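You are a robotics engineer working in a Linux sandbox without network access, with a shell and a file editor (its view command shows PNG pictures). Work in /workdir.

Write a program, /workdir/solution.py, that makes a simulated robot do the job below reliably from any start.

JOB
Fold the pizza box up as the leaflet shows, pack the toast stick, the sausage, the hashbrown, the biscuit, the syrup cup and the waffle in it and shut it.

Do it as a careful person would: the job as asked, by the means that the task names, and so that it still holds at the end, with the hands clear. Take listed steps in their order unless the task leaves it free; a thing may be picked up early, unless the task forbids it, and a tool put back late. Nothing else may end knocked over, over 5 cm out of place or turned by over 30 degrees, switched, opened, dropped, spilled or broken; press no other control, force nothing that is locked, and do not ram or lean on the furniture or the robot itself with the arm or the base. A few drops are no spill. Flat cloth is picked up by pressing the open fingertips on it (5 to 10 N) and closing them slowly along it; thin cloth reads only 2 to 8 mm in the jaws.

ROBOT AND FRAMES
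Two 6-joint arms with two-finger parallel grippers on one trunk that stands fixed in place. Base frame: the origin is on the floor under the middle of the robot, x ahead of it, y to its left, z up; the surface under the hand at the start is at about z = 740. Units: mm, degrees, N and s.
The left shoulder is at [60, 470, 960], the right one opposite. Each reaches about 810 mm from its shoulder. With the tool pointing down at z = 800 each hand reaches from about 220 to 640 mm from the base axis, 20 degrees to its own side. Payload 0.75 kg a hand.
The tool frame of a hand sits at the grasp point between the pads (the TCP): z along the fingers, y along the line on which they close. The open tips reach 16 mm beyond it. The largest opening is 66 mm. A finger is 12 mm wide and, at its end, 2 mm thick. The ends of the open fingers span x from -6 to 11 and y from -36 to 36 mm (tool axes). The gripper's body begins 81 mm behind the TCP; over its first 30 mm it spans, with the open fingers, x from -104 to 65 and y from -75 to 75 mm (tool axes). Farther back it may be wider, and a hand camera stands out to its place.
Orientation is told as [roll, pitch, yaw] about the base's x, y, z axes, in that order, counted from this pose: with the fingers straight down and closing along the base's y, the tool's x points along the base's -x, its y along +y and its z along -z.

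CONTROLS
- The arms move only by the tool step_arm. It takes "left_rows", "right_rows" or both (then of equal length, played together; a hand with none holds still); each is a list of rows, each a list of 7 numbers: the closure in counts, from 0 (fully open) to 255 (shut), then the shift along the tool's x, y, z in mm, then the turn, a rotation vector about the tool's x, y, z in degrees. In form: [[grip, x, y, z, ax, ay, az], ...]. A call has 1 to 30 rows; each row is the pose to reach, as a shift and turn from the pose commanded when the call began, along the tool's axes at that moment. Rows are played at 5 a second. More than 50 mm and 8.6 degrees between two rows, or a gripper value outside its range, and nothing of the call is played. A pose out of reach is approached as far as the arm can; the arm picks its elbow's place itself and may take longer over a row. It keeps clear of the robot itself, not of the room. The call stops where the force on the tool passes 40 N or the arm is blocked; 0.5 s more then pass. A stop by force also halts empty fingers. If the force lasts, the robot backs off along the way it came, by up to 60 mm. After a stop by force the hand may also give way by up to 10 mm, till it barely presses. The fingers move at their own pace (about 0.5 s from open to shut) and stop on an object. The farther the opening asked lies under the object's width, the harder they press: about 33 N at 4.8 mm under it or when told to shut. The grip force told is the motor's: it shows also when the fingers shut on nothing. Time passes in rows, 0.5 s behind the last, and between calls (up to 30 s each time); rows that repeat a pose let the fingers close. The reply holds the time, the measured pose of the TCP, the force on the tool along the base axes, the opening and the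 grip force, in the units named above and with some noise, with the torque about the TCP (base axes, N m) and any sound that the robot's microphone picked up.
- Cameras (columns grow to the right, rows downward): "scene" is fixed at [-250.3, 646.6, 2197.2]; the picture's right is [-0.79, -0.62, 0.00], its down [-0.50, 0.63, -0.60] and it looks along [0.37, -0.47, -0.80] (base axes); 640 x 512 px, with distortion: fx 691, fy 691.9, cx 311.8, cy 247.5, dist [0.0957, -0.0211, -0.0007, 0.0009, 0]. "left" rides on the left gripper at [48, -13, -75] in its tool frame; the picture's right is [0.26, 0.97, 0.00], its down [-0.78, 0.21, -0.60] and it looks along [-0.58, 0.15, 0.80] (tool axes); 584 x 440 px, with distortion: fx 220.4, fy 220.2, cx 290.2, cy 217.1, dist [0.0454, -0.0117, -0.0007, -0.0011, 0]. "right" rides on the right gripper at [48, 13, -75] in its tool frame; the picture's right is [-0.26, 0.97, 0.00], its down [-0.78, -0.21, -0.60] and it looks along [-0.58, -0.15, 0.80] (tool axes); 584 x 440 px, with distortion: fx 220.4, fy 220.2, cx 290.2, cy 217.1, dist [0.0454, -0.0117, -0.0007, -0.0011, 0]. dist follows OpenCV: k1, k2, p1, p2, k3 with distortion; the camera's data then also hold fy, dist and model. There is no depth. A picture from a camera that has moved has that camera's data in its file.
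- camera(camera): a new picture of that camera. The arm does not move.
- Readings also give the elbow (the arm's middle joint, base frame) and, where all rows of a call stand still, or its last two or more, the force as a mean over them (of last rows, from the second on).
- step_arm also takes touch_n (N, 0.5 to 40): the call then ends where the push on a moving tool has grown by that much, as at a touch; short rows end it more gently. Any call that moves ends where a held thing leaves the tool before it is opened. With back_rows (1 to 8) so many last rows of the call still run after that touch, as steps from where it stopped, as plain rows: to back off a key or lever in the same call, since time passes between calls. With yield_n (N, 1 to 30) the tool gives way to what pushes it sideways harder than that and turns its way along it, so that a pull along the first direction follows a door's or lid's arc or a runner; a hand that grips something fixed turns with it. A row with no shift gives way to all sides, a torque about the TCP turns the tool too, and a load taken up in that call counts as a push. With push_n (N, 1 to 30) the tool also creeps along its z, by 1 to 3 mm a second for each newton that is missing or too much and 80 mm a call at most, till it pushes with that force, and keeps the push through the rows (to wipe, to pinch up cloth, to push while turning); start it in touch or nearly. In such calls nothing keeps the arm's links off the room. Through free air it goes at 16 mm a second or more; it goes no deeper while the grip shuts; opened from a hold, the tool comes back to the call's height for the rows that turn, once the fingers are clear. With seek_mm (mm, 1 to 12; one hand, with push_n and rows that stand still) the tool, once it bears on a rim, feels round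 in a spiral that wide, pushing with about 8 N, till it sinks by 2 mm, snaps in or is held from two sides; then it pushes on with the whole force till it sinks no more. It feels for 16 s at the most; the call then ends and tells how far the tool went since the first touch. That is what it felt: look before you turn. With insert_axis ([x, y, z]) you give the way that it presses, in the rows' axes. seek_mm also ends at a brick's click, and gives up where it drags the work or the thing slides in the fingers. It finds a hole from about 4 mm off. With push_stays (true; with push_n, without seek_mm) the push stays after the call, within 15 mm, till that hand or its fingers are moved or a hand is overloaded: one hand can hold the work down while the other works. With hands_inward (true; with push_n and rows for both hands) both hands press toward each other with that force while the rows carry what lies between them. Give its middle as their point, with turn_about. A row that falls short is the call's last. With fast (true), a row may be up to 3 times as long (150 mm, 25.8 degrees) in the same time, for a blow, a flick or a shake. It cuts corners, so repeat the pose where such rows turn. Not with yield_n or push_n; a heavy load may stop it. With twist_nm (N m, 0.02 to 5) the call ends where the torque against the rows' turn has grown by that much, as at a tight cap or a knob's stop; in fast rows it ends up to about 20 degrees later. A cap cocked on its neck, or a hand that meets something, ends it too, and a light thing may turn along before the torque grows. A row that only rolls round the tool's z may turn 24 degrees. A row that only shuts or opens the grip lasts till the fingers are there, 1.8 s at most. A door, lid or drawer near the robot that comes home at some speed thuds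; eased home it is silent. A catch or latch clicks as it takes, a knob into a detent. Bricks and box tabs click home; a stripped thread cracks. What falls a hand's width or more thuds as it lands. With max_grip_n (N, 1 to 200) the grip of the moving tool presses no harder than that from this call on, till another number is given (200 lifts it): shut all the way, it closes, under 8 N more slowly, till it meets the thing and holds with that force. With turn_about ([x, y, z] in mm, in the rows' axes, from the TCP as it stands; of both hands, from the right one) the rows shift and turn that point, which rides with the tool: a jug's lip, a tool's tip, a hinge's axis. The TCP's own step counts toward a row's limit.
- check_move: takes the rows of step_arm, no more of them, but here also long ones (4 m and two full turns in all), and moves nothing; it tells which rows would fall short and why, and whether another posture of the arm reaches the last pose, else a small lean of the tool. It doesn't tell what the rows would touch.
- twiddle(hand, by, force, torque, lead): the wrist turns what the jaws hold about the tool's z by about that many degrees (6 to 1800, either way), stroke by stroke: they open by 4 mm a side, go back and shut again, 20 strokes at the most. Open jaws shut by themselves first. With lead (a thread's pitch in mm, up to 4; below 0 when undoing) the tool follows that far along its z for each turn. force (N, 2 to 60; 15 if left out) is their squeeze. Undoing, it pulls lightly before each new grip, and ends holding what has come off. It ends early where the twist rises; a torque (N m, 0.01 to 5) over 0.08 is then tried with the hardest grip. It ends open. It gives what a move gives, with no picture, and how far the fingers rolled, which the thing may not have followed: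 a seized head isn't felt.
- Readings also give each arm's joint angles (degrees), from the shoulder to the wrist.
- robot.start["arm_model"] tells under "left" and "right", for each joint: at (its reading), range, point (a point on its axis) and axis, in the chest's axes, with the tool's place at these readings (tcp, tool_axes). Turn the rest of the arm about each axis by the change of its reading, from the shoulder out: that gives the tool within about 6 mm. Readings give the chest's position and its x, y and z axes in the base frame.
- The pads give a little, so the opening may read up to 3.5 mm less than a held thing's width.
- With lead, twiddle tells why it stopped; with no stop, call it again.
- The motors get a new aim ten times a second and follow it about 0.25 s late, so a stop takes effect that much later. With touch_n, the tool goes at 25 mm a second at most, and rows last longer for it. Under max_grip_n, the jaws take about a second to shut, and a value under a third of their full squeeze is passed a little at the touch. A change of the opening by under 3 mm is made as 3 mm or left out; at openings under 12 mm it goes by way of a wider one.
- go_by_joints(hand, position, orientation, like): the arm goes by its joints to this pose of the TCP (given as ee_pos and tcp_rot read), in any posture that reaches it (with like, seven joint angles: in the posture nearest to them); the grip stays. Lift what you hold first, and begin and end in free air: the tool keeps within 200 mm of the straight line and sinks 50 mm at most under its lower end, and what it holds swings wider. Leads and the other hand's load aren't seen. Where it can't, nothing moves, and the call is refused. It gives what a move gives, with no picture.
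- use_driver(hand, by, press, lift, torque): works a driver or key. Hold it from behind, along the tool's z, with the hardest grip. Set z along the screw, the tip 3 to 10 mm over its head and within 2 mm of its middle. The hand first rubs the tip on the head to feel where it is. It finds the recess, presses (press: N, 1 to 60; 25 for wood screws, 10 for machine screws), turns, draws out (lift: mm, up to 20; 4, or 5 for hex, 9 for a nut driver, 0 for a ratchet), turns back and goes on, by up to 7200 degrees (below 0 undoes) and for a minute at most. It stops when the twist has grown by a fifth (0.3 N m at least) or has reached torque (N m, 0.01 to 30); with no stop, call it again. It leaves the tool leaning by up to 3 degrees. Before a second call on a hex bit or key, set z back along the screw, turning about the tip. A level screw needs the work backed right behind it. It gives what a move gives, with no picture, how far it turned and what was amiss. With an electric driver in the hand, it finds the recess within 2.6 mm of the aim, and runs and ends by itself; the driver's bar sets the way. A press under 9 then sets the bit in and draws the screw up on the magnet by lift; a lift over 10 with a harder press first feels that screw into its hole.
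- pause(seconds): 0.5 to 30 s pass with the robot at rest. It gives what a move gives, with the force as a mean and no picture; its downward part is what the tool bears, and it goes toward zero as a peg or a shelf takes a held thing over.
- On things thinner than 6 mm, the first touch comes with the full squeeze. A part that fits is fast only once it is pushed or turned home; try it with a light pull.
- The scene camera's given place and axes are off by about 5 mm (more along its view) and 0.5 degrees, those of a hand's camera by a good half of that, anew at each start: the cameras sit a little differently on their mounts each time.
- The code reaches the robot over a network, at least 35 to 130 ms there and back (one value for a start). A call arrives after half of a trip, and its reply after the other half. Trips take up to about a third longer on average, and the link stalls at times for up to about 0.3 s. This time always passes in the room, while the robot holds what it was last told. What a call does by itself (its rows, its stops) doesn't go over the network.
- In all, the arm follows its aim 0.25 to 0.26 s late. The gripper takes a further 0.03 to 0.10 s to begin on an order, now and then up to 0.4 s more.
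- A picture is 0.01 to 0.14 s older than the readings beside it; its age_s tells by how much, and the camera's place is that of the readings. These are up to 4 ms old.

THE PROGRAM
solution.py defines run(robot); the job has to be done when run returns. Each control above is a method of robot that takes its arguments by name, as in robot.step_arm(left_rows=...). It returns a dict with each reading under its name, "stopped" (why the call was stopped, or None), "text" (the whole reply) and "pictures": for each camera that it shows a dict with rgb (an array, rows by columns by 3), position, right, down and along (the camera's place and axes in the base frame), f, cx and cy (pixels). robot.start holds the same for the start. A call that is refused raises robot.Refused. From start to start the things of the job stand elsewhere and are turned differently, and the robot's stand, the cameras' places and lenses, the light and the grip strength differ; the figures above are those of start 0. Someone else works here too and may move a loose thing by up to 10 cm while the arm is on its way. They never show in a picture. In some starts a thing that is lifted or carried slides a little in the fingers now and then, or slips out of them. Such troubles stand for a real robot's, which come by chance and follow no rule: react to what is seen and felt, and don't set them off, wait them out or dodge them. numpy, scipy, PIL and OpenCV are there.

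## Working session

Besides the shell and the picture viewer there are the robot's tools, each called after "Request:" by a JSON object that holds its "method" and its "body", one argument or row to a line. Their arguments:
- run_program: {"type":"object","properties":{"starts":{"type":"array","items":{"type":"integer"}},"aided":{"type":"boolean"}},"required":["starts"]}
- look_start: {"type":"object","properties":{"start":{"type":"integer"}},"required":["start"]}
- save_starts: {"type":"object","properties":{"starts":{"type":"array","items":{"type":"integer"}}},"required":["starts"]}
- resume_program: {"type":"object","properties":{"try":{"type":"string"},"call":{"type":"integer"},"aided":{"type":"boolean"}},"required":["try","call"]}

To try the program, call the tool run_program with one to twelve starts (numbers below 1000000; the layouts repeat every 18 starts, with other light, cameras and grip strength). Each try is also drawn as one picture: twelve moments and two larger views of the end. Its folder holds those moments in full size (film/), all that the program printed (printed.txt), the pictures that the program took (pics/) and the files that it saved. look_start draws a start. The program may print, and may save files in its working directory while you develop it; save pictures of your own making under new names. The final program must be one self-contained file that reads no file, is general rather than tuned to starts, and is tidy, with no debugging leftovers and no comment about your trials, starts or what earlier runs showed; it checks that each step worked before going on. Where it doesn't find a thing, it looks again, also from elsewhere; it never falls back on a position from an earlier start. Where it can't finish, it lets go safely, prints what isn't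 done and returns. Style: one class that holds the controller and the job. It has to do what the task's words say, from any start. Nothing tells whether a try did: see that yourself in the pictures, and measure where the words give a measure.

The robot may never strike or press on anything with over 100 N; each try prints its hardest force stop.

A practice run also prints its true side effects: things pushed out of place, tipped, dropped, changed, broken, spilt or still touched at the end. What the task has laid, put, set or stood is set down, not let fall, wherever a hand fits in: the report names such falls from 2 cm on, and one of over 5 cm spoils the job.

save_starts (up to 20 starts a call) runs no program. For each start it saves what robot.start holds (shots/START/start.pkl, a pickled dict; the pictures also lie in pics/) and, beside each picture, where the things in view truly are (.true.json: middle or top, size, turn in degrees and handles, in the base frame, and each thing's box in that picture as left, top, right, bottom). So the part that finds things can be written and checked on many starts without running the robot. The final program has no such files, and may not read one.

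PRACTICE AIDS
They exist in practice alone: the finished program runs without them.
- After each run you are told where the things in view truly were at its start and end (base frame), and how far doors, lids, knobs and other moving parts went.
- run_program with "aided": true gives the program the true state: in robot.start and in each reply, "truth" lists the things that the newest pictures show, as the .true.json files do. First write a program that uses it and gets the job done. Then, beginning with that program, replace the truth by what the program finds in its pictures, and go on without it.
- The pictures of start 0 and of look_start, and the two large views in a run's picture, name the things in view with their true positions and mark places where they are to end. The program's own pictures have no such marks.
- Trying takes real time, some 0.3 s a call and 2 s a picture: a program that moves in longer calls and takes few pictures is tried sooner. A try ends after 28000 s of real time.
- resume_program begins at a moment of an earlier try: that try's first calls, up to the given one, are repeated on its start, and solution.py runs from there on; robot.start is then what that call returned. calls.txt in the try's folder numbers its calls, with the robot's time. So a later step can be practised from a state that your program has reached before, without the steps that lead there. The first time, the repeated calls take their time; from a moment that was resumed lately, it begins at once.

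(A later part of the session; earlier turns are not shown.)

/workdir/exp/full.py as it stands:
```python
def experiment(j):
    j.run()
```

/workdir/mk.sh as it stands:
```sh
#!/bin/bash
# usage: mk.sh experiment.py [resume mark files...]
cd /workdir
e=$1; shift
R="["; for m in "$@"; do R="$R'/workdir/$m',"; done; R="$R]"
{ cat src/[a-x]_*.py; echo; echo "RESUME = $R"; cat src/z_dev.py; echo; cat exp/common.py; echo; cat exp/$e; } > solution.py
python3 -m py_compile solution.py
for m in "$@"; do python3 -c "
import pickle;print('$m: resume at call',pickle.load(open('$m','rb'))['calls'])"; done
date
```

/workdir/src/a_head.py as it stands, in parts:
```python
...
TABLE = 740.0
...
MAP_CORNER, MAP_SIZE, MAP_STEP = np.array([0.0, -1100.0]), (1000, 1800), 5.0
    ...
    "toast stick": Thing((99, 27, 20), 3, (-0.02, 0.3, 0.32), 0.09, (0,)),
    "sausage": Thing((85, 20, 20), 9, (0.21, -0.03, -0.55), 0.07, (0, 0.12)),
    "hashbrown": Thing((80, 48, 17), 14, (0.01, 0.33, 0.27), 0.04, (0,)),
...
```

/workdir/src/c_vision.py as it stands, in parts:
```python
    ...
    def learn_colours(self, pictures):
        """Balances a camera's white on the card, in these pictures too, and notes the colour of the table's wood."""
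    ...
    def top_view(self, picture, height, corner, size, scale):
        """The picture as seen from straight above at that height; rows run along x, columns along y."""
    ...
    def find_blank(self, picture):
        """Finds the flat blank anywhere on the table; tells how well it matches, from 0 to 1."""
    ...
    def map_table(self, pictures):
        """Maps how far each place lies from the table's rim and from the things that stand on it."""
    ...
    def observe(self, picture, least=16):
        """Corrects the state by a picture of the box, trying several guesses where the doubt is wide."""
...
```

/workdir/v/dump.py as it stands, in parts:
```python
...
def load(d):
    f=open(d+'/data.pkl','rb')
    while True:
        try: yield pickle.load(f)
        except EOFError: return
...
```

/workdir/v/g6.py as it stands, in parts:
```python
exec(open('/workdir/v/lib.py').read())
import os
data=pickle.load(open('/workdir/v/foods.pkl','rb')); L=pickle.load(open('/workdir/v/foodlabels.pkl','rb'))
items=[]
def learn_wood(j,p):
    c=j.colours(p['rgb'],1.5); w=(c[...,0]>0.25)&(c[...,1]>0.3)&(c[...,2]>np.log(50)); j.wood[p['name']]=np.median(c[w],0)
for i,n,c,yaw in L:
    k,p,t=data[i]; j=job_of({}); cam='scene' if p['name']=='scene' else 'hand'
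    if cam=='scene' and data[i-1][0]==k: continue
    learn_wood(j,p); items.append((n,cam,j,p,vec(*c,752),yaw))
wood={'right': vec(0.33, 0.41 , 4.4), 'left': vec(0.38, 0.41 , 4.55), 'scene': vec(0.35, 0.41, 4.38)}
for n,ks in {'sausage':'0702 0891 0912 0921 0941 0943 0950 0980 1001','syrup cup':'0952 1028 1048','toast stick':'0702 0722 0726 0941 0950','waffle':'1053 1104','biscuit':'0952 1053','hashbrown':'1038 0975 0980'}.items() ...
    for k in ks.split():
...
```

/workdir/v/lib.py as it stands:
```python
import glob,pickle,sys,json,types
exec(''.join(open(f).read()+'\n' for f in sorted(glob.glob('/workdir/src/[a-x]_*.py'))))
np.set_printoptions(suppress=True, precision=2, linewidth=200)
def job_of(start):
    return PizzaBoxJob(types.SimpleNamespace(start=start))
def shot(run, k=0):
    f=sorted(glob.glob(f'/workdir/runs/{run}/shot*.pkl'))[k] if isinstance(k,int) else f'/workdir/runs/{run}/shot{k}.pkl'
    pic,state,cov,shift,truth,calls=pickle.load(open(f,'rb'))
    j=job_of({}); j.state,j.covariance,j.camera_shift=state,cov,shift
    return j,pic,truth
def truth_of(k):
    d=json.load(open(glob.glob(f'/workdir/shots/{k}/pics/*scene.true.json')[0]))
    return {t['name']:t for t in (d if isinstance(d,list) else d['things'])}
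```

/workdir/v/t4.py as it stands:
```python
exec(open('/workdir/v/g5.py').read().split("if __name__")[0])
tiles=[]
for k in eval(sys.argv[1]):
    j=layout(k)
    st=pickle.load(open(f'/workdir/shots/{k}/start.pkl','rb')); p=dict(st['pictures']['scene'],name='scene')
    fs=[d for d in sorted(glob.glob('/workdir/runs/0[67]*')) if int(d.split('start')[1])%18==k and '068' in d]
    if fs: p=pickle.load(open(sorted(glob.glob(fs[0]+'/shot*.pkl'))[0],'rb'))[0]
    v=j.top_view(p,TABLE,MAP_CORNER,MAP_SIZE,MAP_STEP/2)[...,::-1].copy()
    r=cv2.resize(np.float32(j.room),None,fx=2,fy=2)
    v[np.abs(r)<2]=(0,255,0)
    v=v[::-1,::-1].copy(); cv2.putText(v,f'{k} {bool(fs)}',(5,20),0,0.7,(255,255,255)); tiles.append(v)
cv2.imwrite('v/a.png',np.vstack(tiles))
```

```bash
cd /workdir; sed -i 's/(0.21, -0.03, -0.55), 0.07, (0, 0.12))/(0.23, -0.03, -0.5), 0.07, (0, 0.1))/' src/a_head.py
python3 - <<'E'
s=open('/workdir/v/t4.py').read()
open('/workdir/v/t12.py','w').write('''exec(open('/workdir/v/lib.py').read())
tiles=[]
for d in sorted(glob.glob('/workdir/runs/074_start*')):
    pic=pickle.load(open(sorted(glob.glob(d+'/shot*.pkl'))[0],'rb'))[0]
    j=job_of({}); j.seen=lambda *a:None
    j.find_blank(pic); j.learn_colours([pic]); j.observe(pic); j.map_table([pic])
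    v=j.top_view(pic,TABLE,MAP_CORNER,MAP_SIZE,MAP_STEP/1.25)[...,::-1].copy()
    r=cv2.resize(np.float32(j.room),None,fx=1.25,fy=1.25)
    v[np.abs(r)<3]=(0,255,0)
    v=v[::-1,::-1].copy(); cv2.putText(v,d[-3:],(5,20),0,0.7,(255,255,255)); tiles.append(v)
cv2.imwrite('v/a.png',np.vstack([np.hstack(tiles[i:i+3]) for i in (0,3,6,9)]))
''')
E
python3 v/t12.py; ./mk.sh full.py; python3 v/mockall.py '[0,4]' x
```

```text
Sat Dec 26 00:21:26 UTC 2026
The box is folded, packed and shut.
0 t 892 shifts 6 front [ 310 -232   -9] 659 back [ 332 -204   26] 627 shut:(array([0., 1., 0.]), 0) [0. 1. 0.] -30 -48 65 2 1 |
The box is folded, packed and shut.
4 t 939 shifts 8 front [ 342 -154    0] 595 back [ 392 -150    5] 612 shut:(array([0., 1., 0.]), 0) [0. 1. 0.] 0 -48 65 0 0 |
```

View /workdir/v/a.png

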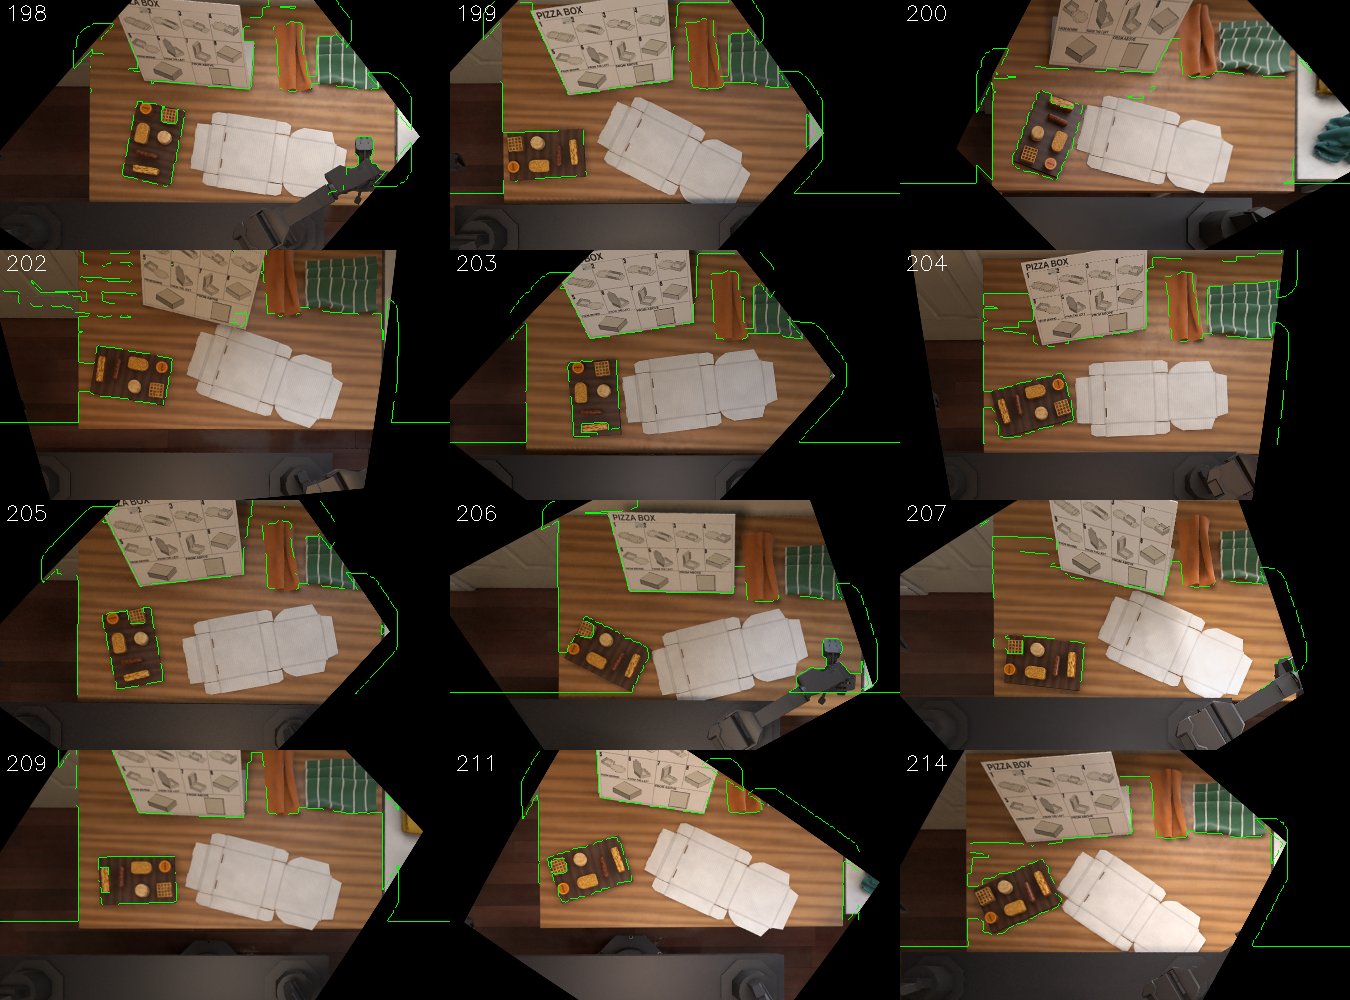

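Request:
{"method": "run_program", "body": {
  "starts": [198,199,200,202,203,204,205,206,207,209,211,214],
  "aided": true
}}

```text
start 198: the program ran to its end; ended at 684 s after 293 calls; force stops 2, the hardest at 43 N; side effects: none; picture: runs/076_start198/film.png
truly, at the start (base frame, mm): pizza box middle [385.0, -298.0, 741.0], turned 172.0 degrees; toast stick middle [312.0, 92.0, 762.0], turned -100.0 degrees; pizza box inside top [384.0, -300.0, 743.0], turned 172.0 degrees; sausage middle [373.0, 90.0, 762.0], turned -105.0 degrees; hashbrown middle [458.0, 108.0, 760.0], turned -14.0 degrees; biscuit middle [440.0, 20.0, 764.0], turned -102.0 degrees; syrup cup middle [552.0, 89.0, 763.0], turned -102.0 degrees; waffle middle [526.0, 3.0, 760.0], turned -99.0 degrees; pizza box front wall middle [403.0, -171.0, 741.0], turned to -0.0 degrees (shut 90.0, open 0.0); pizza box wall top middle [408.0, -142.0, 741.0], turned to -0.0 degrees (shut 90.0, open 0.0); pizza box inner wall middle [412.0, -113.0, 741.0], turned to 0.0 degrees (shut 90.0, open 0.0); pizza box right front ear middle [282.0, -154.0, 741.0], turned to -0.0 degrees (shut 90.0, open 0.0); pizza box right side middle [263.0, -280.0, 741.0], turned to 0.0 degrees (shut 90.0, open 0.0); serving board middle [425.0, 69.0, 746.0], turned -102.0 degrees; pizza box left front ear middle [525.0, -190.0, 741.0], turned to -0.0 degrees (shut 90.0, open 0.0); pizza box left side middle [506.0, -316.0, 741.0], turned to 0.0 degrees (shut 90.0, open 0.0)
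truly, at the end (base frame, mm): pizza box middle [312.0, -203.0, 742.0], turned 175.0 degrees; toast stick middle [312.0, 92.0, 762.0], turned -100.0 degrees; pizza box inside top [311.0, -205.0, 743.0], turned 175.0 degrees; sausage middle [373.0, 90.0, 762.0], turned -105.0 degrees; hashbrown middle [458.0, 108.0, 760.0], turned -14.0 degrees; biscuit middle [440.0, 20.0, 764.0], turned -102.0 degrees; syrup cup middle [552.0, 89.0, 763.0], turned -102.0 degrees; waffle middle [526.0, 3.0, 760.0], turned -99.0 degrees; pizza box right side middle [213.0, -195.0, 768.0], turned to 85.3 degrees (shut 90.0, open 0.0); pizza box right back ear middle [232.0, -303.0, 770.0], turned to 74.6 degrees (shut 90.0, open 0.0); pizza box right front ear middle [251.0, -97.0, 770.0], turned to 84.6 degrees (shut 90.0, open 0.0); pizza box back wall middle [301.0, -331.0, 742.0], turned to -0.2 degrees (shut 90.0, open 0.0); pizza box left back ear middle [372.0, -315.0, 770.0], turned to 74.3 degrees (shut 90.0, open 0.0); pizza box left side middle [409.0, -212.0, 768.0], turned to 86.1 degrees (shut 90.0, open 0.0); pizza box left front ear middle [389.0, -107.0, 770.0], turned to 82.1 degrees (shut 90.0, open 0.0); pizza box front wall middle [322.0, -75.0, 742.0], turned to 0.1 degrees (shut 90.0, open 0.0)
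truly, parts that move: pizza box front wall turns from 90 (shut) to 0 (open) degrees: -0 at the start, -1.7 to 1.3 on the way, 0.1 at the end; pizza box wall top turns from 90 (shut) to 0 (open) degrees: -0 at the start, -1.6 to 13.9 on the way, 3.1 at the end; pizza box inner wall turns from 90 (shut) to 0 (open) degrees: 0 at the start, -0.1 to 142.1 on the way, 77.1 at the end; pizza box right front ear turns from 90 (shut) to 0 (open) degrees: -0 at the start, -17 to 145.9 on the way, 84.6 at the end; pizza box right side turns from 90 (shut) to 0 (open) degrees: 0 at the start, 0 to 143.7 on the way, 85.3 at the end; pizza box left front ear turns from 90 (shut) to 0 (open) degrees: -0 at the start, -17.4 to 140.1 on the way, 82.1 at the end; pizza box left side turns from 90 (shut) to 0 (open) degrees: 0 at the start, 0 to 143.9 on the way, 86.1 at the end; pizza box lid flap turns from 90 (shut) to 0 (open) degrees: 0 at the start, 0 to 0 on the way, 0 at the end
Stopped because the arm stopped short: out of reach. Not done: folding the front wall, folding the wings and the flap, raising the back wall and the lid, packing the foods, shutting the lid.

start 199: the program ran to its end; ended at 1041 s after 475 calls; force stops 0; side effects: none; picture: runs/076_start199/film.png
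truly, at the start (base frame, mm): pizza box middle [410.0, -128.0, 741.0], turned 153.0 degrees; toast stick middle [383.0, 187.0, 762.0], turned 5.0 degrees; pizza box inside top [410.0, -129.0, 743.0], turned 153.0 degrees; sausage middle [370.0, 247.0, 762.0], turned 0.0 degrees; hashbrown middle [331.0, 325.0, 760.0], turned 91.0 degrees; biscuit middle [421.0, 329.0, 764.0], turned 3.0 degrees; syrup cup middle [326.0, 420.0, 763.0], turned 3.0 degrees; waffle middle [416.0, 416.0, 760.0], turned 6.0 degrees; pizza box right front ear middle [360.0, 42.0, 741.0], turned to -0.0 degrees (shut 90.0, open 0.0); pizza box right side middle [301.0, -71.0, 741.0], turned to 0.0 degrees (shut 90.0, open 0.0); serving board middle [377.0, 302.0, 746.0], turned 3.0 degrees; pizza box front wall middle [469.0, -14.0, 741.0], turned to -0.0 degrees (shut 90.0, open 0.0); pizza box wall top middle [483.0, 13.0, 741.0], turned to -0.0 degrees (shut 90.0, open 0.0); pizza box inner wall middle [496.0, 39.0, 741.0], turned to 0.0 degrees (shut 90.0, open 0.0); pizza box right back ear middle [243.0, -185.0, 741.0], turned to 0.0 degrees (shut 90.0, open 0.0); pizza box back wall middle [351.0, -242.0, 741.0], turned to -0.0 degrees (shut 90.0, open 0.0)
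truly, at the end (base frame, mm): pizza box middle [378.0, -98.0, 741.0], turned -178.0 degrees; toast stick middle [383.0, 187.0, 762.0], turned 5.0 degrees; pizza box inside top [378.0, -100.0, 743.0], turned -178.0 degrees; sausage middle [370.0, 247.0, 762.0], turned 0.0 degrees; hashbrown middle [331.0, 325.0, 760.0], turned 91.0 degrees; biscuit middle [421.0, 329.0, 764.0], turned 3.0 degrees; syrup cup middle [326.0, 420.0, 763.0], turned 3.0 degrees; waffle middle [416.0, 416.0, 760.0], turned 6.0 degrees; pizza box inner wall middle [373.0, 44.0, 802.0], turned to 65.4 degrees (shut 90.0, open 0.0); pizza box wall top middle [373.0, 49.0, 774.0], turned to 6.0 degrees (shut 90.0, open 0.0); pizza box front wall middle [374.0, 25.0, 757.0], turned to 35.3 degrees (shut 90.0, open 0.0); pizza box right front ear middle [304.0, -1.0, 772.0], turned to 87.2 degrees (shut 90.0, open 0.0); pizza box right back ear middle [310.0, -208.0, 772.0], turned to 72.8 degrees (shut 90.0, open 0.0); pizza box left front ear middle [446.0, 5.0, 771.0], turned to 84.9 degrees (shut 90.0, open 0.0); pizza box left back ear middle [454.0, -202.0, 771.0], turned to 74.0 degrees (shut 90.0, open 0.0); pizza box back wall middle [383.0, -227.0, 742.0], turned to 0.1 degrees (shut 90.0, open 0.0)
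truly, parts that move: pizza box right front ear turns from 90 (shut) to 0 (open) degrees: -0 at the start, -13.3 to 147.8 on the way, 87.2 at the end; pizza box right side turns from 90 (shut) to 0 (open) degrees: 0 at the start, 0 to 141 on the way, 82 at the end; pizza box front wall turns from 90 (shut) to 0 (open) degrees: -0 at the start, -0.2 to 86.9 on the way, 35.3 at the end; pizza box wall top turns from 90 (shut) to 0 (open) degrees: -0 at the start, -0.1 to 16.6 on the way, 6 at the end; pizza box inner wall turns from 90 (shut) to 0 (open) degrees: 0 at the start, 0 to 131.4 on the way, 65.4 at the end; pizza box right back ear turns from 90 (shut) to 0 (open) degrees: 0 at the start, -13.2 to 140.8 on the way, 72.8 at the end; pizza box back wall turns from 90 (shut) to 0 (open) degrees: -0 at the start, -0.5 to 0.2 on the way, 0.1 at the end; pizza box lid flap turns from 90 (shut) to 0 (open) degrees: 0 at the start, 0 to 0 on the way, 0 at the end
Stopped because the front wall doesn't come up. Not done: folding the front wall, folding the wings and the flap, raising the back wall and the lid, packing the foods, shutting the lid.

start 200: the program ran to its end; ended at 687 s after 289 calls; force stops 3, the hardest at 40 N; side effects: none; picture: runs/076_start200/film.png
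truly, at the start (base frame, mm): pizza box middle [432.0, -237.0, 741.0], turned 166.0 degrees; toast stick middle [558.0, 60.0, 762.0], turned 71.0 degrees; pizza box inside top [432.0, -238.0, 743.0], turned 166.0 degrees; sausage middle [499.0, 72.0, 762.0], turned 66.0 degrees; hashbrown middle [412.0, 68.0, 760.0], turned 157.0 degrees; biscuit middle [444.0, 152.0, 764.0], turned 69.0 degrees; syrup cup middle [323.0, 102.0, 763.0], turned 69.0 degrees; waffle middle [362.0, 183.0, 760.0], turned 72.0 degrees; pizza box right side middle [313.0, -207.0, 741.0], turned to 0.0 degrees (shut 90.0, open 0.0); pizza box right front ear middle [343.0, -83.0, 741.0], turned to -0.0 degrees (shut 90.0, open 0.0); serving board middle [451.0, 101.0, 746.0], turned 69.0 degrees; pizza box front wall middle [463.0, -112.0, 741.0], turned to -0.0 degrees (shut 90.0, open 0.0); pizza box wall top middle [470.0, -83.0, 741.0], turned to -0.0 degrees (shut 90.0, open 0.0); pizza box right back ear middle [282.0, -331.0, 741.0], turned to 0.0 degrees (shut 90.0, open 0.0); pizza box inner wall middle [477.0, -55.0, 741.0], turned to 0.0 degrees (shut 90.0, open 0.0); pizza box back wall middle [401.0, -361.0, 741.0], turned to -0.0 degrees (shut 90.0, open 0.0)
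truly, at the end (base frame, mm): pizza box middle [313.0, -183.0, 742.0], turned 179.0 degrees; toast stick middle [558.0, 60.0, 762.0], turned 71.0 degrees; pizza box inside top [313.0, -184.0, 743.0], turned 179.0 degrees; sausage middle [499.0, 72.0, 762.0], turned 66.0 degrees; hashbrown middle [412.0, 68.0, 760.0], turned 157.0 degrees; biscuit middle [444.0, 152.0, 764.0], turned 69.0 degrees; syrup cup middle [323.0, 102.0, 763.0], turned 69.0 degrees; waffle middle [362.0, 183.0, 760.0], turned 72.0 degrees; pizza box right side middle [215.0, -180.0, 768.0], turned to 87.3 degrees (shut 90.0, open 0.0); pizza box right back ear middle [241.0, -287.0, 770.0], turned to 75.1 degrees (shut 90.0, open 0.0); pizza box right front ear middle [246.0, -77.0, 769.0], turned to 78.4 degrees (shut 90.0, open 0.0); pizza box back wall middle [310.0, -311.0, 742.0], turned to -0.2 degrees (shut 90.0, open 0.0); pizza box left back ear middle [381.0, -291.0, 770.0], turned to 73.1 degrees (shut 90.0, open 0.0); pizza box left side middle [411.0, -185.0, 768.0], turned to 85.6 degrees (shut 90.0, open 0.0); pizza box left front ear middle [384.0, -82.0, 770.0], turned to 82.4 degrees (shut 90.0, open 0.0); pizza box front wall middle [316.0, -54.0, 742.0], turned to 0.2 degrees (shut 90.0, open 0.0)
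truly, parts that move: pizza box right side turns from 90 (shut) to 0 (open) degrees: 0 at the start, 0 to 146.4 on the way, 87.3 at the end; pizza box right front ear turns from 90 (shut) to 0 (open) degrees: -0 at the start, -24.7 to 145.7 on the way, 78.4 at the end; pizza box front wall turns from 90 (shut) to 0 (open) degrees: -0 at the start, -0.2 to 1.6 on the way, 0.2 at the end; pizza box wall top turns from 90 (shut) to 0 (open) degrees: -0 at the start, -1.2 to 13.8 on the way, 1.4 at the end; pizza box right back ear turns from 90 (shut) to 0 (open) degrees: 0 at the start, -24.9 to 143.6 on the way, 75.1 at the end; pizza box inner wall turns from 90 (shut) to 0 (open) degrees: 0 at the start, -0.3 to 139.1 on the way, 82.6 at the end; pizza box back wall turns from 90 (shut) to 0 (open) degrees: -0 at the start, -0.4 to 0.4 on the way, -0.2 at the end; pizza box lid flap turns from 90 (shut) to 0 (open) degrees: 0 at the start, 0 to 0 on the way, 0 at the end
Stopped because the arm stopped short: out of reach. Not done: folding the front wall, folding the wings and the flap, raising the back wall and the lid, packing the foods, shutting the lid.

start 202: the program ran to its end; ended at 983 s after 443 calls; force stops 3, the hardest at 41 N; side effects: none; picture: runs/076_start202/film.png
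truly, at the start (base frame, mm): pizza box middle [517.0, -284.0, 741.0], turned 162.0 degrees; toast stick middle [510.0, 279.0, 762.0], turned 172.0 degrees; pizza box inside top [516.0, -286.0, 743.0], turned 162.0 degrees; sausage middle [510.0, 219.0, 762.0], turned 167.0 degrees; hashbrown middle [531.0, 134.0, 760.0], turned -102.0 degrees; biscuit middle [442.0, 149.0, 764.0], turned 170.0 degrees; syrup cup middle [515.0, 40.0, 763.0], turned 170.0 degrees; waffle middle [428.0, 63.0, 760.0], turned 173.0 degrees; pizza box right side middle [400.0, -246.0, 741.0], turned to -0.0 degrees (shut 90.0, open 0.0); pizza box right front ear middle [440.0, -125.0, 742.0], turned to -0.0 degrees (shut 90.0, open 0.0); pizza box right back ear middle [360.0, -367.0, 741.0], turned to 0.0 degrees (shut 90.0, open 0.0); pizza box front wall middle [557.0, -163.0, 741.0], turned to -0.0 degrees (shut 90.0, open 0.0); pizza box wall top middle [566.0, -134.0, 741.0], turned to 0.0 degrees (shut 90.0, open 0.0); pizza box inner wall middle [575.0, -106.0, 741.0], turned to 0.0 degrees (shut 90.0, open 0.0); pizza box back wall middle [476.0, -406.0, 742.0], turned to 0.0 degrees (shut 90.0, open 0.0); pizza box left side middle [634.0, -323.0, 741.0], turned to -0.0 degrees (shut 90.0, open 0.0)
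truly, at the end (base frame, mm): pizza box middle [344.0, -93.0, 741.0], turned 177.0 degrees; toast stick middle [510.0, 279.0, 762.0], turned 172.0 degrees; pizza box inside top [344.0, -95.0, 743.0], turned 177.0 degrees; sausage middle [510.0, 219.0, 762.0], turned 167.0 degrees; hashbrown middle [531.0, 134.0, 760.0], turned -102.0 degrees; biscuit middle [442.0, 149.0, 764.0], turned 170.0 degrees; syrup cup middle [515.0, 40.0, 763.0], turned 170.0 degrees; waffle middle [428.0, 63.0, 760.0], turned 173.0 degrees; pizza box inner wall middle [350.0, 17.0, 799.0], turned to 72.9 degrees (shut 90.0, open 0.0); pizza box wall top middle [351.0, 41.0, 787.0], turned to 34.2 degrees (shut 90.0, open 0.0); pizza box front wall middle [351.0, 25.0, 762.0], turned to 51.7 degrees (shut 90.0, open 0.0); pizza box left front ear middle [419.0, 4.0, 770.0], turned to 84.3 degrees (shut 90.0, open 0.0); pizza box right front ear middle [281.0, 12.0, 770.0], turned to 84.5 degrees (shut 90.0, open 0.0); pizza box left back ear middle [408.0, -202.0, 770.0], turned to 75.5 degrees (shut 90.0, open 0.0); pizza box right back ear middle [269.0, -193.0, 770.0], turned to 79.1 degrees (shut 90.0, open 0.0); pizza box back wall middle [337.0, -221.0, 742.0], turned to 0.0 degrees (shut 90.0, open 0.0)
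truly, parts that move: pizza box right side turns from 90 (shut) to 0 (open) degrees: -0 at the start, -0 to 144.3 on the way, 86.4 at the end; pizza box right front ear turns from 90 (shut) to 0 (open) degrees: -0 at the start, -22.2 to 141.3 on the way, 84.5 at the end; pizza box right back ear turns from 90 (shut) to 0 (open) degrees: 0 at the start, -22.2 to 144.3 on the way, 79.1 at the end; pizza box front wall turns from 90 (shut) to 0 (open) degrees: -0 at the start, -0.2 to 91.3 on the way, 51.7 at the end; pizza box wall top turns from 90 (shut) to 0 (open) degrees: 0 at the start, -0.2 to 61 on the way, 34.2 at the end; pizza box inner wall turns from 90 (shut) to 0 (open) degrees: 0 at the start, -0.1 to 132.3 on the way, 72.9 at the end; pizza box back wall turns from 90 (shut) to 0 (open) degrees: 0 at the start, -0.6 to 0.4 on the way, 0 at the end; pizza box left side turns from 90 (shut) to 0 (open) degrees: -0 at the start, -0 to 144 on the way, 86.2 at the end
Stopped because the arm stopped short: stopped in row 3 (left hand): the force on the tool passed its limit at 41 N (the readings are from after the stop); the commanded pose is now the measured one. Not done: folding the front wall, folding the wings and the flap, raising the back wall and the lid, packing the foods, shutting the lid.

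start 203: the program ran to its end; ended at 628 s after 286 calls; force stops 1, the hardest at 46 N; side effects: none; picture: runs/076_start203/film.png
truly, at the start (base frame, mm): pizza box middle [422.0, -227.0, 741.0], turned -172.0 degrees; toast stick middle [284.0, 95.0, 762.0], turned -84.0 degrees; pizza box inside top [422.0, -229.0, 743.0], turned -172.0 degrees; sausage middle [343.0, 110.0, 762.0], turned -89.0 degrees; hashbrown middle [420.0, 151.0, 760.0], turned 2.0 degrees; biscuit middle [427.0, 61.0, 764.0], turned -86.0 degrees; syrup cup middle [514.0, 158.0, 763.0], turned -86.0 degrees; waffle middle [513.0, 68.0, 760.0], turned -83.0 degrees; serving board middle [398.0, 104.0, 746.0], turned -86.0 degrees; pizza box inner wall middle [397.0, -41.0, 741.0], turned to 0.0 degrees (shut 90.0, open 0.0); pizza box right front ear middle [283.0, -117.0, 741.0], turned to -0.0 degrees (shut 90.0, open 0.0); pizza box front wall middle [405.0, -100.0, 741.0], turned to -0.0 degrees (shut 90.0, open 0.0); pizza box wall top middle [401.0, -70.0, 741.0], turned to -0.0 degrees (shut 90.0, open 0.0); pizza box right side middle [299.0, -243.0, 741.0], turned to 0.0 degrees (shut 90.0, open 0.0); pizza box left front ear middle [527.0, -85.0, 741.0], turned to -0.0 degrees (shut 90.0, open 0.0); pizza box right back ear middle [316.0, -370.0, 741.0], turned to 0.0 degrees (shut 90.0, open 0.0)
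truly, at the end (base frame, mm): pizza box middle [311.0, -168.0, 742.0], turned 177.0 degrees; toast stick middle [286.0, 98.0, 762.0], turned -83.0 degrees; pizza box inside top [311.0, -169.0, 743.0], turned 177.0 degrees; sausage middle [345.0, 114.0, 762.0], turned -88.0 degrees; hashbrown middle [421.0, 155.0, 760.0], turned 3.0 degrees; biscuit middle [429.0, 66.0, 764.0], turned -85.0 degrees; syrup cup middle [516.0, 164.0, 763.0], turned -85.0 degrees; waffle middle [516.0, 73.0, 760.0], turned -82.0 degrees; pizza box right side middle [213.0, -162.0, 768.0], turned to 86.9 degrees (shut 90.0, open 0.0); pizza box right back ear middle [235.0, -270.0, 770.0], turned to 74.1 degrees (shut 90.0, open 0.0); pizza box right front ear middle [247.0, -59.0, 770.0], turned to 76.0 degrees (shut 90.0, open 0.0); pizza box back wall middle [304.0, -296.0, 742.0], turned to -0.2 degrees (shut 90.0, open 0.0); pizza box left back ear middle [376.0, -278.0, 771.0], turned to 74.3 degrees (shut 90.0, open 0.0); pizza box left side middle [410.0, -173.0, 768.0], turned to 83.6 degrees (shut 90.0, open 0.0); pizza box front wall middle [318.0, -40.0, 742.0], turned to 0.5 degrees (shut 90.0, open 0.0); pizza box left front ear middle [387.0, -70.0, 771.0], turned to 83.5 degrees (shut 90.0, open 0.0)
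truly, parts that move: pizza box inner wall turns from 90 (shut) to 0 (open) degrees: 0 at the start, 0 to 133.8 on the way, 73.3 at the end; pizza box right front ear turns from 90 (shut) to 0 (open) degrees: -0 at the start, -27.8 to 143.8 on the way, 76 at the end; pizza box front wall turns from 90 (shut) to 0 (open) degrees: -0 at the start, -0.3 to 8.1 on the way, 0.5 at the end; pizza box wall top turns from 90 (shut) to 0 (open) degrees: -0 at the start, -0.6 to 12.7 on the way, 2.3 at the end; pizza box right side turns from 90 (shut) to 0 (open) degrees: 0 at the start, 0 to 148 on the way, 86.9 at the end; pizza box left front ear turns from 90 (shut) to 0 (open) degrees: -0 at the start, -7.6 to 142.4 on the way, 83.5 at the end; pizza box right back ear turns from 90 (shut) to 0 (open) degrees: 0 at the start, -28 to 142.4 on the way, 74.1 at the end; pizza box right lid wing turns from 90 (shut) to 0 (open) degrees: 0 at the start, 0 to 0 on the way, 0 at the end
Stopped because it found no way there; nothing moved. Not done: folding the front wall, folding the wings and the flap, raising the back wall and the lid, packing the foods, shutting the lid.

start 204: the program ran to its end; ended at 516 s after 223 calls; force stops 1, the hardest at 40 N; side effects: none; picture: runs/076_start204/film.png
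truly, at the start (base frame, mm): pizza box middle [407.0, -210.0, 741.0], turned -178.0 degrees; toast stick middle [352.0, 288.0, 762.0], turned -164.0 degrees; pizza box inside top [407.0, -212.0, 743.0], turned -178.0 degrees; sausage middle [377.0, 232.0, 762.0], turned -169.0 degrees; hashbrown middle [431.0, 164.0, 760.0], turned -78.0 degrees; biscuit middle [344.0, 141.0, 764.0], turned -166.0 degrees; syrup cup middle [454.0, 72.0, 763.0], turned -166.0 degrees; waffle middle [365.0, 57.0, 760.0], turned -163.0 degrees; pizza box right front ear middle [279.0, -87.0, 741.0], turned to -0.0 degrees (shut 90.0, open 0.0); serving board middle [381.0, 177.0, 746.0], turned -166.0 degrees; pizza box wall top middle [401.0, -52.0, 741.0], turned to -0.0 degrees (shut 90.0, open 0.0); pizza box front wall middle [402.0, -82.0, 741.0], turned to -0.0 degrees (shut 90.0, open 0.0); pizza box inner wall middle [400.0, -22.0, 741.0], turned to 0.0 degrees (shut 90.0, open 0.0); pizza box right side middle [284.0, -214.0, 741.0], turned to 0.0 degrees (shut 90.0, open 0.0); pizza box left front ear middle [525.0, -78.0, 741.0], turned to -0.0 degrees (shut 90.0, open 0.0); pizza box right back ear middle [289.0, -342.0, 741.0], turned to 0.0 degrees (shut 90.0, open 0.0)
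truly, at the end (base frame, mm): pizza box middle [308.0, -199.0, 742.0], turned 176.0 degrees; toast stick middle [352.0, 288.0, 762.0], turned -164.0 degrees; pizza box inside top [308.0, -200.0, 743.0], turned 176.0 degrees; sausage middle [377.0, 232.0, 762.0], turned -169.0 degrees; hashbrown middle [431.0, 164.0, 760.0], turned -78.0 degrees; biscuit middle [344.0, 141.0, 764.0], turned -166.0 degrees; syrup cup middle [454.0, 72.0, 763.0], turned -166.0 degrees; waffle middle [365.0, 57.0, 760.0], turned -163.0 degrees; pizza box right side middle [206.0, -192.0, 768.0], turned to 78.3 degrees (shut 90.0, open 0.0); pizza box right back ear middle [227.0, -300.0, 773.0], turned to 73.3 degrees (shut 90.0, open 0.0); pizza box right front ear middle [241.0, -93.0, 773.0], turned to 83.5 degrees (shut 90.0, open 0.0); pizza box back wall middle [300.0, -327.0, 741.0], turned to -0.0 degrees (shut 90.0, open 0.0); pizza box left back ear middle [383.0, -312.0, 777.0], turned to 69.2 degrees (shut 90.0, open 0.0); pizza box left side middle [415.0, -205.0, 766.0], turned to 66.5 degrees (shut 90.0, open 0.0); pizza box front wall middle [316.0, -71.0, 742.0], turned to 0.0 degrees (shut 90.0, open 0.0); pizza box left front ear middle [395.0, -101.0, 777.0], turned to 80.2 degrees (shut 90.0, open 0.0)
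truly, parts that move: pizza box right front ear turns from 90 (shut) to 0 (open) degrees: -0 at the start, -5 to 141.6 on the way, 83.5 at the end; pizza box wall top turns from 90 (shut) to 0 (open) degrees: -0 at the start, -0.1 to 13.6 on the way, 3 at the end; pizza box front wall turns from 90 (shut) to 0 (open) degrees: -0 at the start, -0.2 to 0.6 on the way, 0 at the end; pizza box inner wall turns from 90 (shut) to 0 (open) degrees: 0 at the start, 0 to 140.3 on the way, 71.8 at the end; pizza box right side turns from 90 (shut) to 0 (open) degrees: 0 at the start, 0 to 137.1 on the way, 78.3 at the end; pizza box left front ear turns from 90 (shut) to 0 (open) degrees: -0 at the start, -0 to 137.3 on the way, 80.2 at the end; pizza box right back ear turns from 90 (shut) to 0 (open) degrees: 0 at the start, -5 to 141.9 on the way, 73.3 at the end; pizza box lid flap turns from 90 (shut) to 0 (open) degrees: 0 at the start, 0 to 0 on the way, 0 at the end
Stopped because the arm stopped short: out of reach. Not done: folding the front wall, folding the wings and the flap, raising the back wall and the lid, packing the foods, shutting the lid.

start 205: the program ran to its end; ended at 811 s after 352 calls; force stops 1, the hardest at 40 N; side effects: none; picture: runs/076_start205/film.png
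truly, at the start (base frame, mm): pizza box middle [388.0, -264.0, 741.0], turned -169.0 degrees; toast stick middle [285.0, 131.0, 762.0], turned -76.0 degrees; pizza box inside top [388.0, -266.0, 743.0], turned -169.0 degrees; sausage middle [342.0, 153.0, 762.0], turned -81.0 degrees; hashbrown middle [413.0, 203.0, 760.0], turned 10.0 degrees; biscuit middle [432.0, 115.0, 764.0], turned -78.0 degrees; syrup cup middle [506.0, 222.0, 763.0], turned -78.0 degrees; waffle middle [517.0, 133.0, 760.0], turned -75.0 degrees; serving board middle [398.0, 154.0, 746.0], turned -78.0 degrees; pizza box front wall middle [363.0, -138.0, 741.0], turned to -0.0 degrees (shut 90.0, open 0.0); pizza box wall top middle [358.0, -109.0, 741.0], turned to -0.0 degrees (shut 90.0, open 0.0); pizza box inner wall middle [352.0, -80.0, 741.0], turned to 0.0 degrees (shut 90.0, open 0.0); pizza box right front ear middle [243.0, -162.0, 741.0], turned to -0.0 degrees (shut 90.0, open 0.0); pizza box left front ear middle [484.0, -116.0, 741.0], turned to -0.0 degrees (shut 90.0, open 0.0); pizza box right side middle [267.0, -288.0, 741.0], turned to 0.0 degrees (shut 90.0, open 0.0); pizza box left side middle [509.0, -241.0, 741.0], turned to 0.0 degrees (shut 90.0, open 0.0)
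truly, at the end (base frame, mm): pizza box middle [307.0, -144.0, 742.0], turned 179.0 degrees; toast stick middle [285.0, 131.0, 762.0], turned -76.0 degrees; pizza box inside top [306.0, -146.0, 743.0], turned 179.0 degrees; sausage middle [342.0, 153.0, 762.0], turned -81.0 degrees; hashbrown middle [413.0, 203.0, 760.0], turned 10.0 degrees; biscuit middle [432.0, 115.0, 764.0], turned -78.0 degrees; syrup cup middle [506.0, 222.0, 763.0], turned -78.0 degrees; waffle middle [517.0, 133.0, 760.0], turned -75.0 degrees; pizza box right side middle [202.0, -142.0, 767.0], turned to 71.4 degrees (shut 90.0, open 0.0); pizza box right back ear middle [227.0, -245.0, 776.0], turned to 80.8 degrees (shut 90.0, open 0.0); pizza box right front ear middle [232.0, -41.0, 776.0], turned to 83.4 degrees (shut 90.0, open 0.0); pizza box back wall middle [304.0, -273.0, 742.0], turned to -0.0 degrees (shut 90.0, open 0.0); pizza box left back ear middle [374.0, -252.0, 769.0], turned to 73.9 degrees (shut 90.0, open 0.0); pizza box left side middle [404.0, -147.0, 768.0], turned to 87.3 degrees (shut 90.0, open 0.0); pizza box left front ear middle [378.0, -43.0, 769.0], turned to 81.6 degrees (shut 90.0, open 0.0); pizza box front wall middle [309.0, -16.0, 742.0], turned to 0.1 degrees (shut 90.0, open 0.0)
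truly, parts that move: pizza box front wall turns from 90 (shut) to 0 (open) degrees: -0 at the start, -0.2 to 0.5 on the way, 0.1 at the end; pizza box wall top turns from 90 (shut) to 0 (open) degrees: -0 at the start, -0.2 to 12.9 on the way, 1.9 at the end; pizza box inner wall turns from 90 (shut) to 0 (open) degrees: 0 at the start, 0 to 129 on the way, 66.6 at the end; pizza box right front ear turns from 90 (shut) to 0 (open) degrees: -0 at the start, -1.3 to 142.1 on the way, 83.4 at the end; pizza box left front ear turns from 90 (shut) to 0 (open) degrees: -0 at the start, -23.2 to 138.9 on the way, 81.6 at the end; pizza box right side turns from 90 (shut) to 0 (open) degrees: 0 at the start, 0 to 128.8 on the way, 71.4 at the end; pizza box left side turns from 90 (shut) to 0 (open) degrees: 0 at the start, 0 to 146.1 on the way, 87.3 at the end; pizza box right lid wing turns from 90 (shut) to 0 (open) degrees: 0 at the start, 0 to 0.1 on the way, 0.1 at the end
Stopped because the arm stopped short: out of reach. Not done: folding the front wall, folding the wings and the flap, raising the back wall and the lid, packing the foods, shutting the lid.

start 206: the program ran to its end; ended at 622 s after 254 calls; force stops 1, the hardest at 40 N; side effects: none; picture: runs/076_start206/film.png
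truly, at the start (base frame, mm): pizza box middle [347.0, -325.0, 741.0], turned -166.0 degrees; toast stick middle [320.0, -27.0, 762.0], turned -24.0 degrees; pizza box inside top [347.0, -327.0, 743.0], turned -166.0 degrees; sausage middle [338.0, 32.0, 762.0], turned -29.0 degrees; hashbrown middle [342.0, 119.0, 760.0], turned 62.0 degrees; biscuit middle [423.0, 79.0, 764.0], turned -26.0 degrees; syrup cup middle [384.0, 204.0, 763.0], turned -26.0 degrees; waffle middle [461.0, 157.0, 760.0], turned -23.0 degrees; serving board middle [371.0, 76.0, 746.0], turned -26.0 degrees; pizza box inner wall middle [302.0, -143.0, 741.0], turned to 0.0 degrees (shut 90.0, open 0.0); pizza box wall top middle [309.0, -172.0, 741.0], turned to -0.0 degrees (shut 90.0, open 0.0); pizza box front wall middle [316.0, -201.0, 741.0], turned to -0.0 degrees (shut 90.0, open 0.0); pizza box left front ear middle [436.0, -172.0, 741.0], turned to -0.0 degrees (shut 90.0, open 0.0); pizza box right front ear middle [197.0, -231.0, 741.0], turned to -0.0 degrees (shut 90.0, open 0.0); pizza box left side middle [466.0, -296.0, 741.0], turned to 0.0 degrees (shut 90.0, open 0.0); pizza box right side middle [227.0, -355.0, 741.0], turned to 0.0 degrees (shut 90.0, open 0.0)
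truly, at the end (base frame, mm): pizza box middle [307.0, -275.0, 742.0], turned 177.0 degrees; toast stick middle [320.0, -27.0, 762.0], turned -24.0 degrees; pizza box inside top [307.0, -276.0, 743.0], turned 177.0 degrees; sausage middle [338.0, 32.0, 762.0], turned -29.0 degrees; hashbrown middle [342.0, 119.0, 760.0], turned 62.0 degrees; biscuit middle [423.0, 79.0, 764.0], turned -26.0 degrees; syrup cup middle [384.0, 204.0, 763.0], turned -26.0 degrees; waffle middle [461.0, 157.0, 760.0], turned -23.0 degrees; pizza box right side middle [207.0, -269.0, 768.0], turned to 80.1 degrees (shut 90.0, open 0.0); pizza box right back ear middle [229.0, -377.0, 772.0], turned to 74.2 degrees (shut 90.0, open 0.0); pizza box right front ear middle [241.0, -170.0, 773.0], turned to 83.9 degrees (shut 90.0, open 0.0); pizza box back wall middle [301.0, -403.0, 742.0], turned to -0.0 degrees (shut 90.0, open 0.0); pizza box left back ear middle [372.0, -384.0, 770.0], turned to 74.2 degrees (shut 90.0, open 0.0); pizza box left side middle [406.0, -280.0, 768.0], turned to 85.5 degrees (shut 90.0, open 0.0); pizza box left front ear middle [382.0, -176.0, 770.0], turned to 82.1 degrees (shut 90.0, open 0.0); pizza box front wall middle [314.0, -147.0, 742.0], turned to 0.1 degrees (shut 90.0, open 0.0)
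truly, parts that move: pizza box inner wall turns from 90 (shut) to 0 (open) degrees: 0 at the start, -0.1 to 144.3 on the way, 73.6 at the end; pizza box wall top turns from 90 (shut) to 0 (open) degrees: -0 at the start, -0.1 to 12.3 on the way, 2.4 at the end; pizza box front wall turns from 90 (shut) to 0 (open) degrees: -0 at the start, -0.2 to 0.5 on the way, 0.1 at the end; pizza box left front ear turns from 90 (shut) to 0 (open) degrees: -0 at the start, -14.4 to 139.9 on the way, 82.1 at the end; pizza box right front ear turns from 90 (shut) to 0 (open) degrees: -0 at the start, -19.1 to 142.7 on the way, 83.9 at the end; pizza box left side turns from 90 (shut) to 0 (open) degrees: 0 at the start, 0 to 142.9 on the way, 85.5 at the end; pizza box right side turns from 90 (shut) to 0 (open) degrees: 0 at the start, 0 to 144.5 on the way, 80.1 at the end; pizza box right lid wing turns from 90 (shut) to 0 (open) degrees: 0 at the start, 0 to 0.1 on the way, 0.1 at the end
Stopped because the arm stopped short: out of reach. Not done: folding the front wall, folding the wings and the flap, raising the back wall and the lid, packing the foods, shutting the lid.

start 207: the program ran to its end; ended at 562 s after 248 calls; force stops 0; side effects: none; picture: runs/076_start207/film.png
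truly, at the start (base frame, mm): pizza box middle [427.0, -320.0, 741.0], turned 157.0 degrees; toast stick middle [315.0, 9.0, 762.0], turned -4.0 degrees; pizza box inside top [427.0, -322.0, 743.0], turned 157.0 degrees; sausage middle [311.0, 70.0, 762.0], turned -9.0 degrees; hashbrown middle [285.0, 153.0, 760.0], turned 82.0 degrees; biscuit middle [374.0, 144.0, 764.0], turned -6.0 degrees; syrup cup middle [295.0, 248.0, 763.0], turned -6.0 degrees; waffle middle [384.0, 230.0, 760.0], turned -3.0 degrees; pizza box front wall middle [478.0, -202.0, 741.0], turned to -0.0 degrees (shut 90.0, open 0.0); pizza box wall top middle [490.0, -175.0, 741.0], turned to -0.0 degrees (shut 90.0, open 0.0); pizza box right front ear middle [365.0, -154.0, 741.0], turned to -0.0 degrees (shut 90.0, open 0.0); pizza box right side middle [314.0, -271.0, 741.0], turned to 0.0 degrees (shut 90.0, open 0.0); pizza box inner wall middle [502.0, -148.0, 741.0], turned to 0.0 degrees (shut 90.0, open 0.0); pizza box left front ear middle [591.0, -252.0, 741.0], turned to -0.0 degrees (shut 90.0, open 0.0); pizza box left side middle [540.0, -369.0, 741.0], turned to 0.0 degrees (shut 90.0, open 0.0); pizza box back wall middle [376.0, -438.0, 741.0], turned to -0.0 degrees (shut 90.0, open 0.0)
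truly, at the end (base frame, mm): pizza box middle [316.0, -239.0, 741.0], turned 176.0 degrees; toast stick middle [315.0, 9.0, 762.0], turned -4.0 degrees; pizza box inside top [316.0, -241.0, 743.0], turned 176.0 degrees; sausage middle [311.0, 70.0, 762.0], turned -9.0 degrees; hashbrown middle [285.0, 153.0, 760.0], turned 82.0 degrees; biscuit middle [374.0, 144.0, 764.0], turned -6.0 degrees; syrup cup middle [295.0, 248.0, 763.0], turned -6.0 degrees; waffle middle [384.0, 230.0, 760.0], turned -3.0 degrees; pizza box right side middle [218.0, -233.0, 768.0], turned to 87.4 degrees (shut 90.0, open 0.0); pizza box right back ear middle [240.0, -341.0, 769.0], turned to 74.1 degrees (shut 90.0, open 0.0); pizza box right front ear middle [253.0, -129.0, 769.0], turned to 73.8 degrees (shut 90.0, open 0.0); pizza box back wall middle [308.0, -367.0, 741.0], turned to -0.0 degrees (shut 90.0, open 0.0); pizza box left back ear middle [388.0, -348.0, 776.0], turned to 78.5 degrees (shut 90.0, open 0.0); pizza box left side middle [421.0, -246.0, 766.0], turned to 69.3 degrees (shut 90.0, open 0.0); pizza box front wall middle [323.0, -111.0, 742.0], turned to 0.0 degrees (shut 90.0, open 0.0); pizza box left front ear middle [401.0, -141.0, 777.0], turned to 80.8 degrees (shut 90.0, open 0.0)
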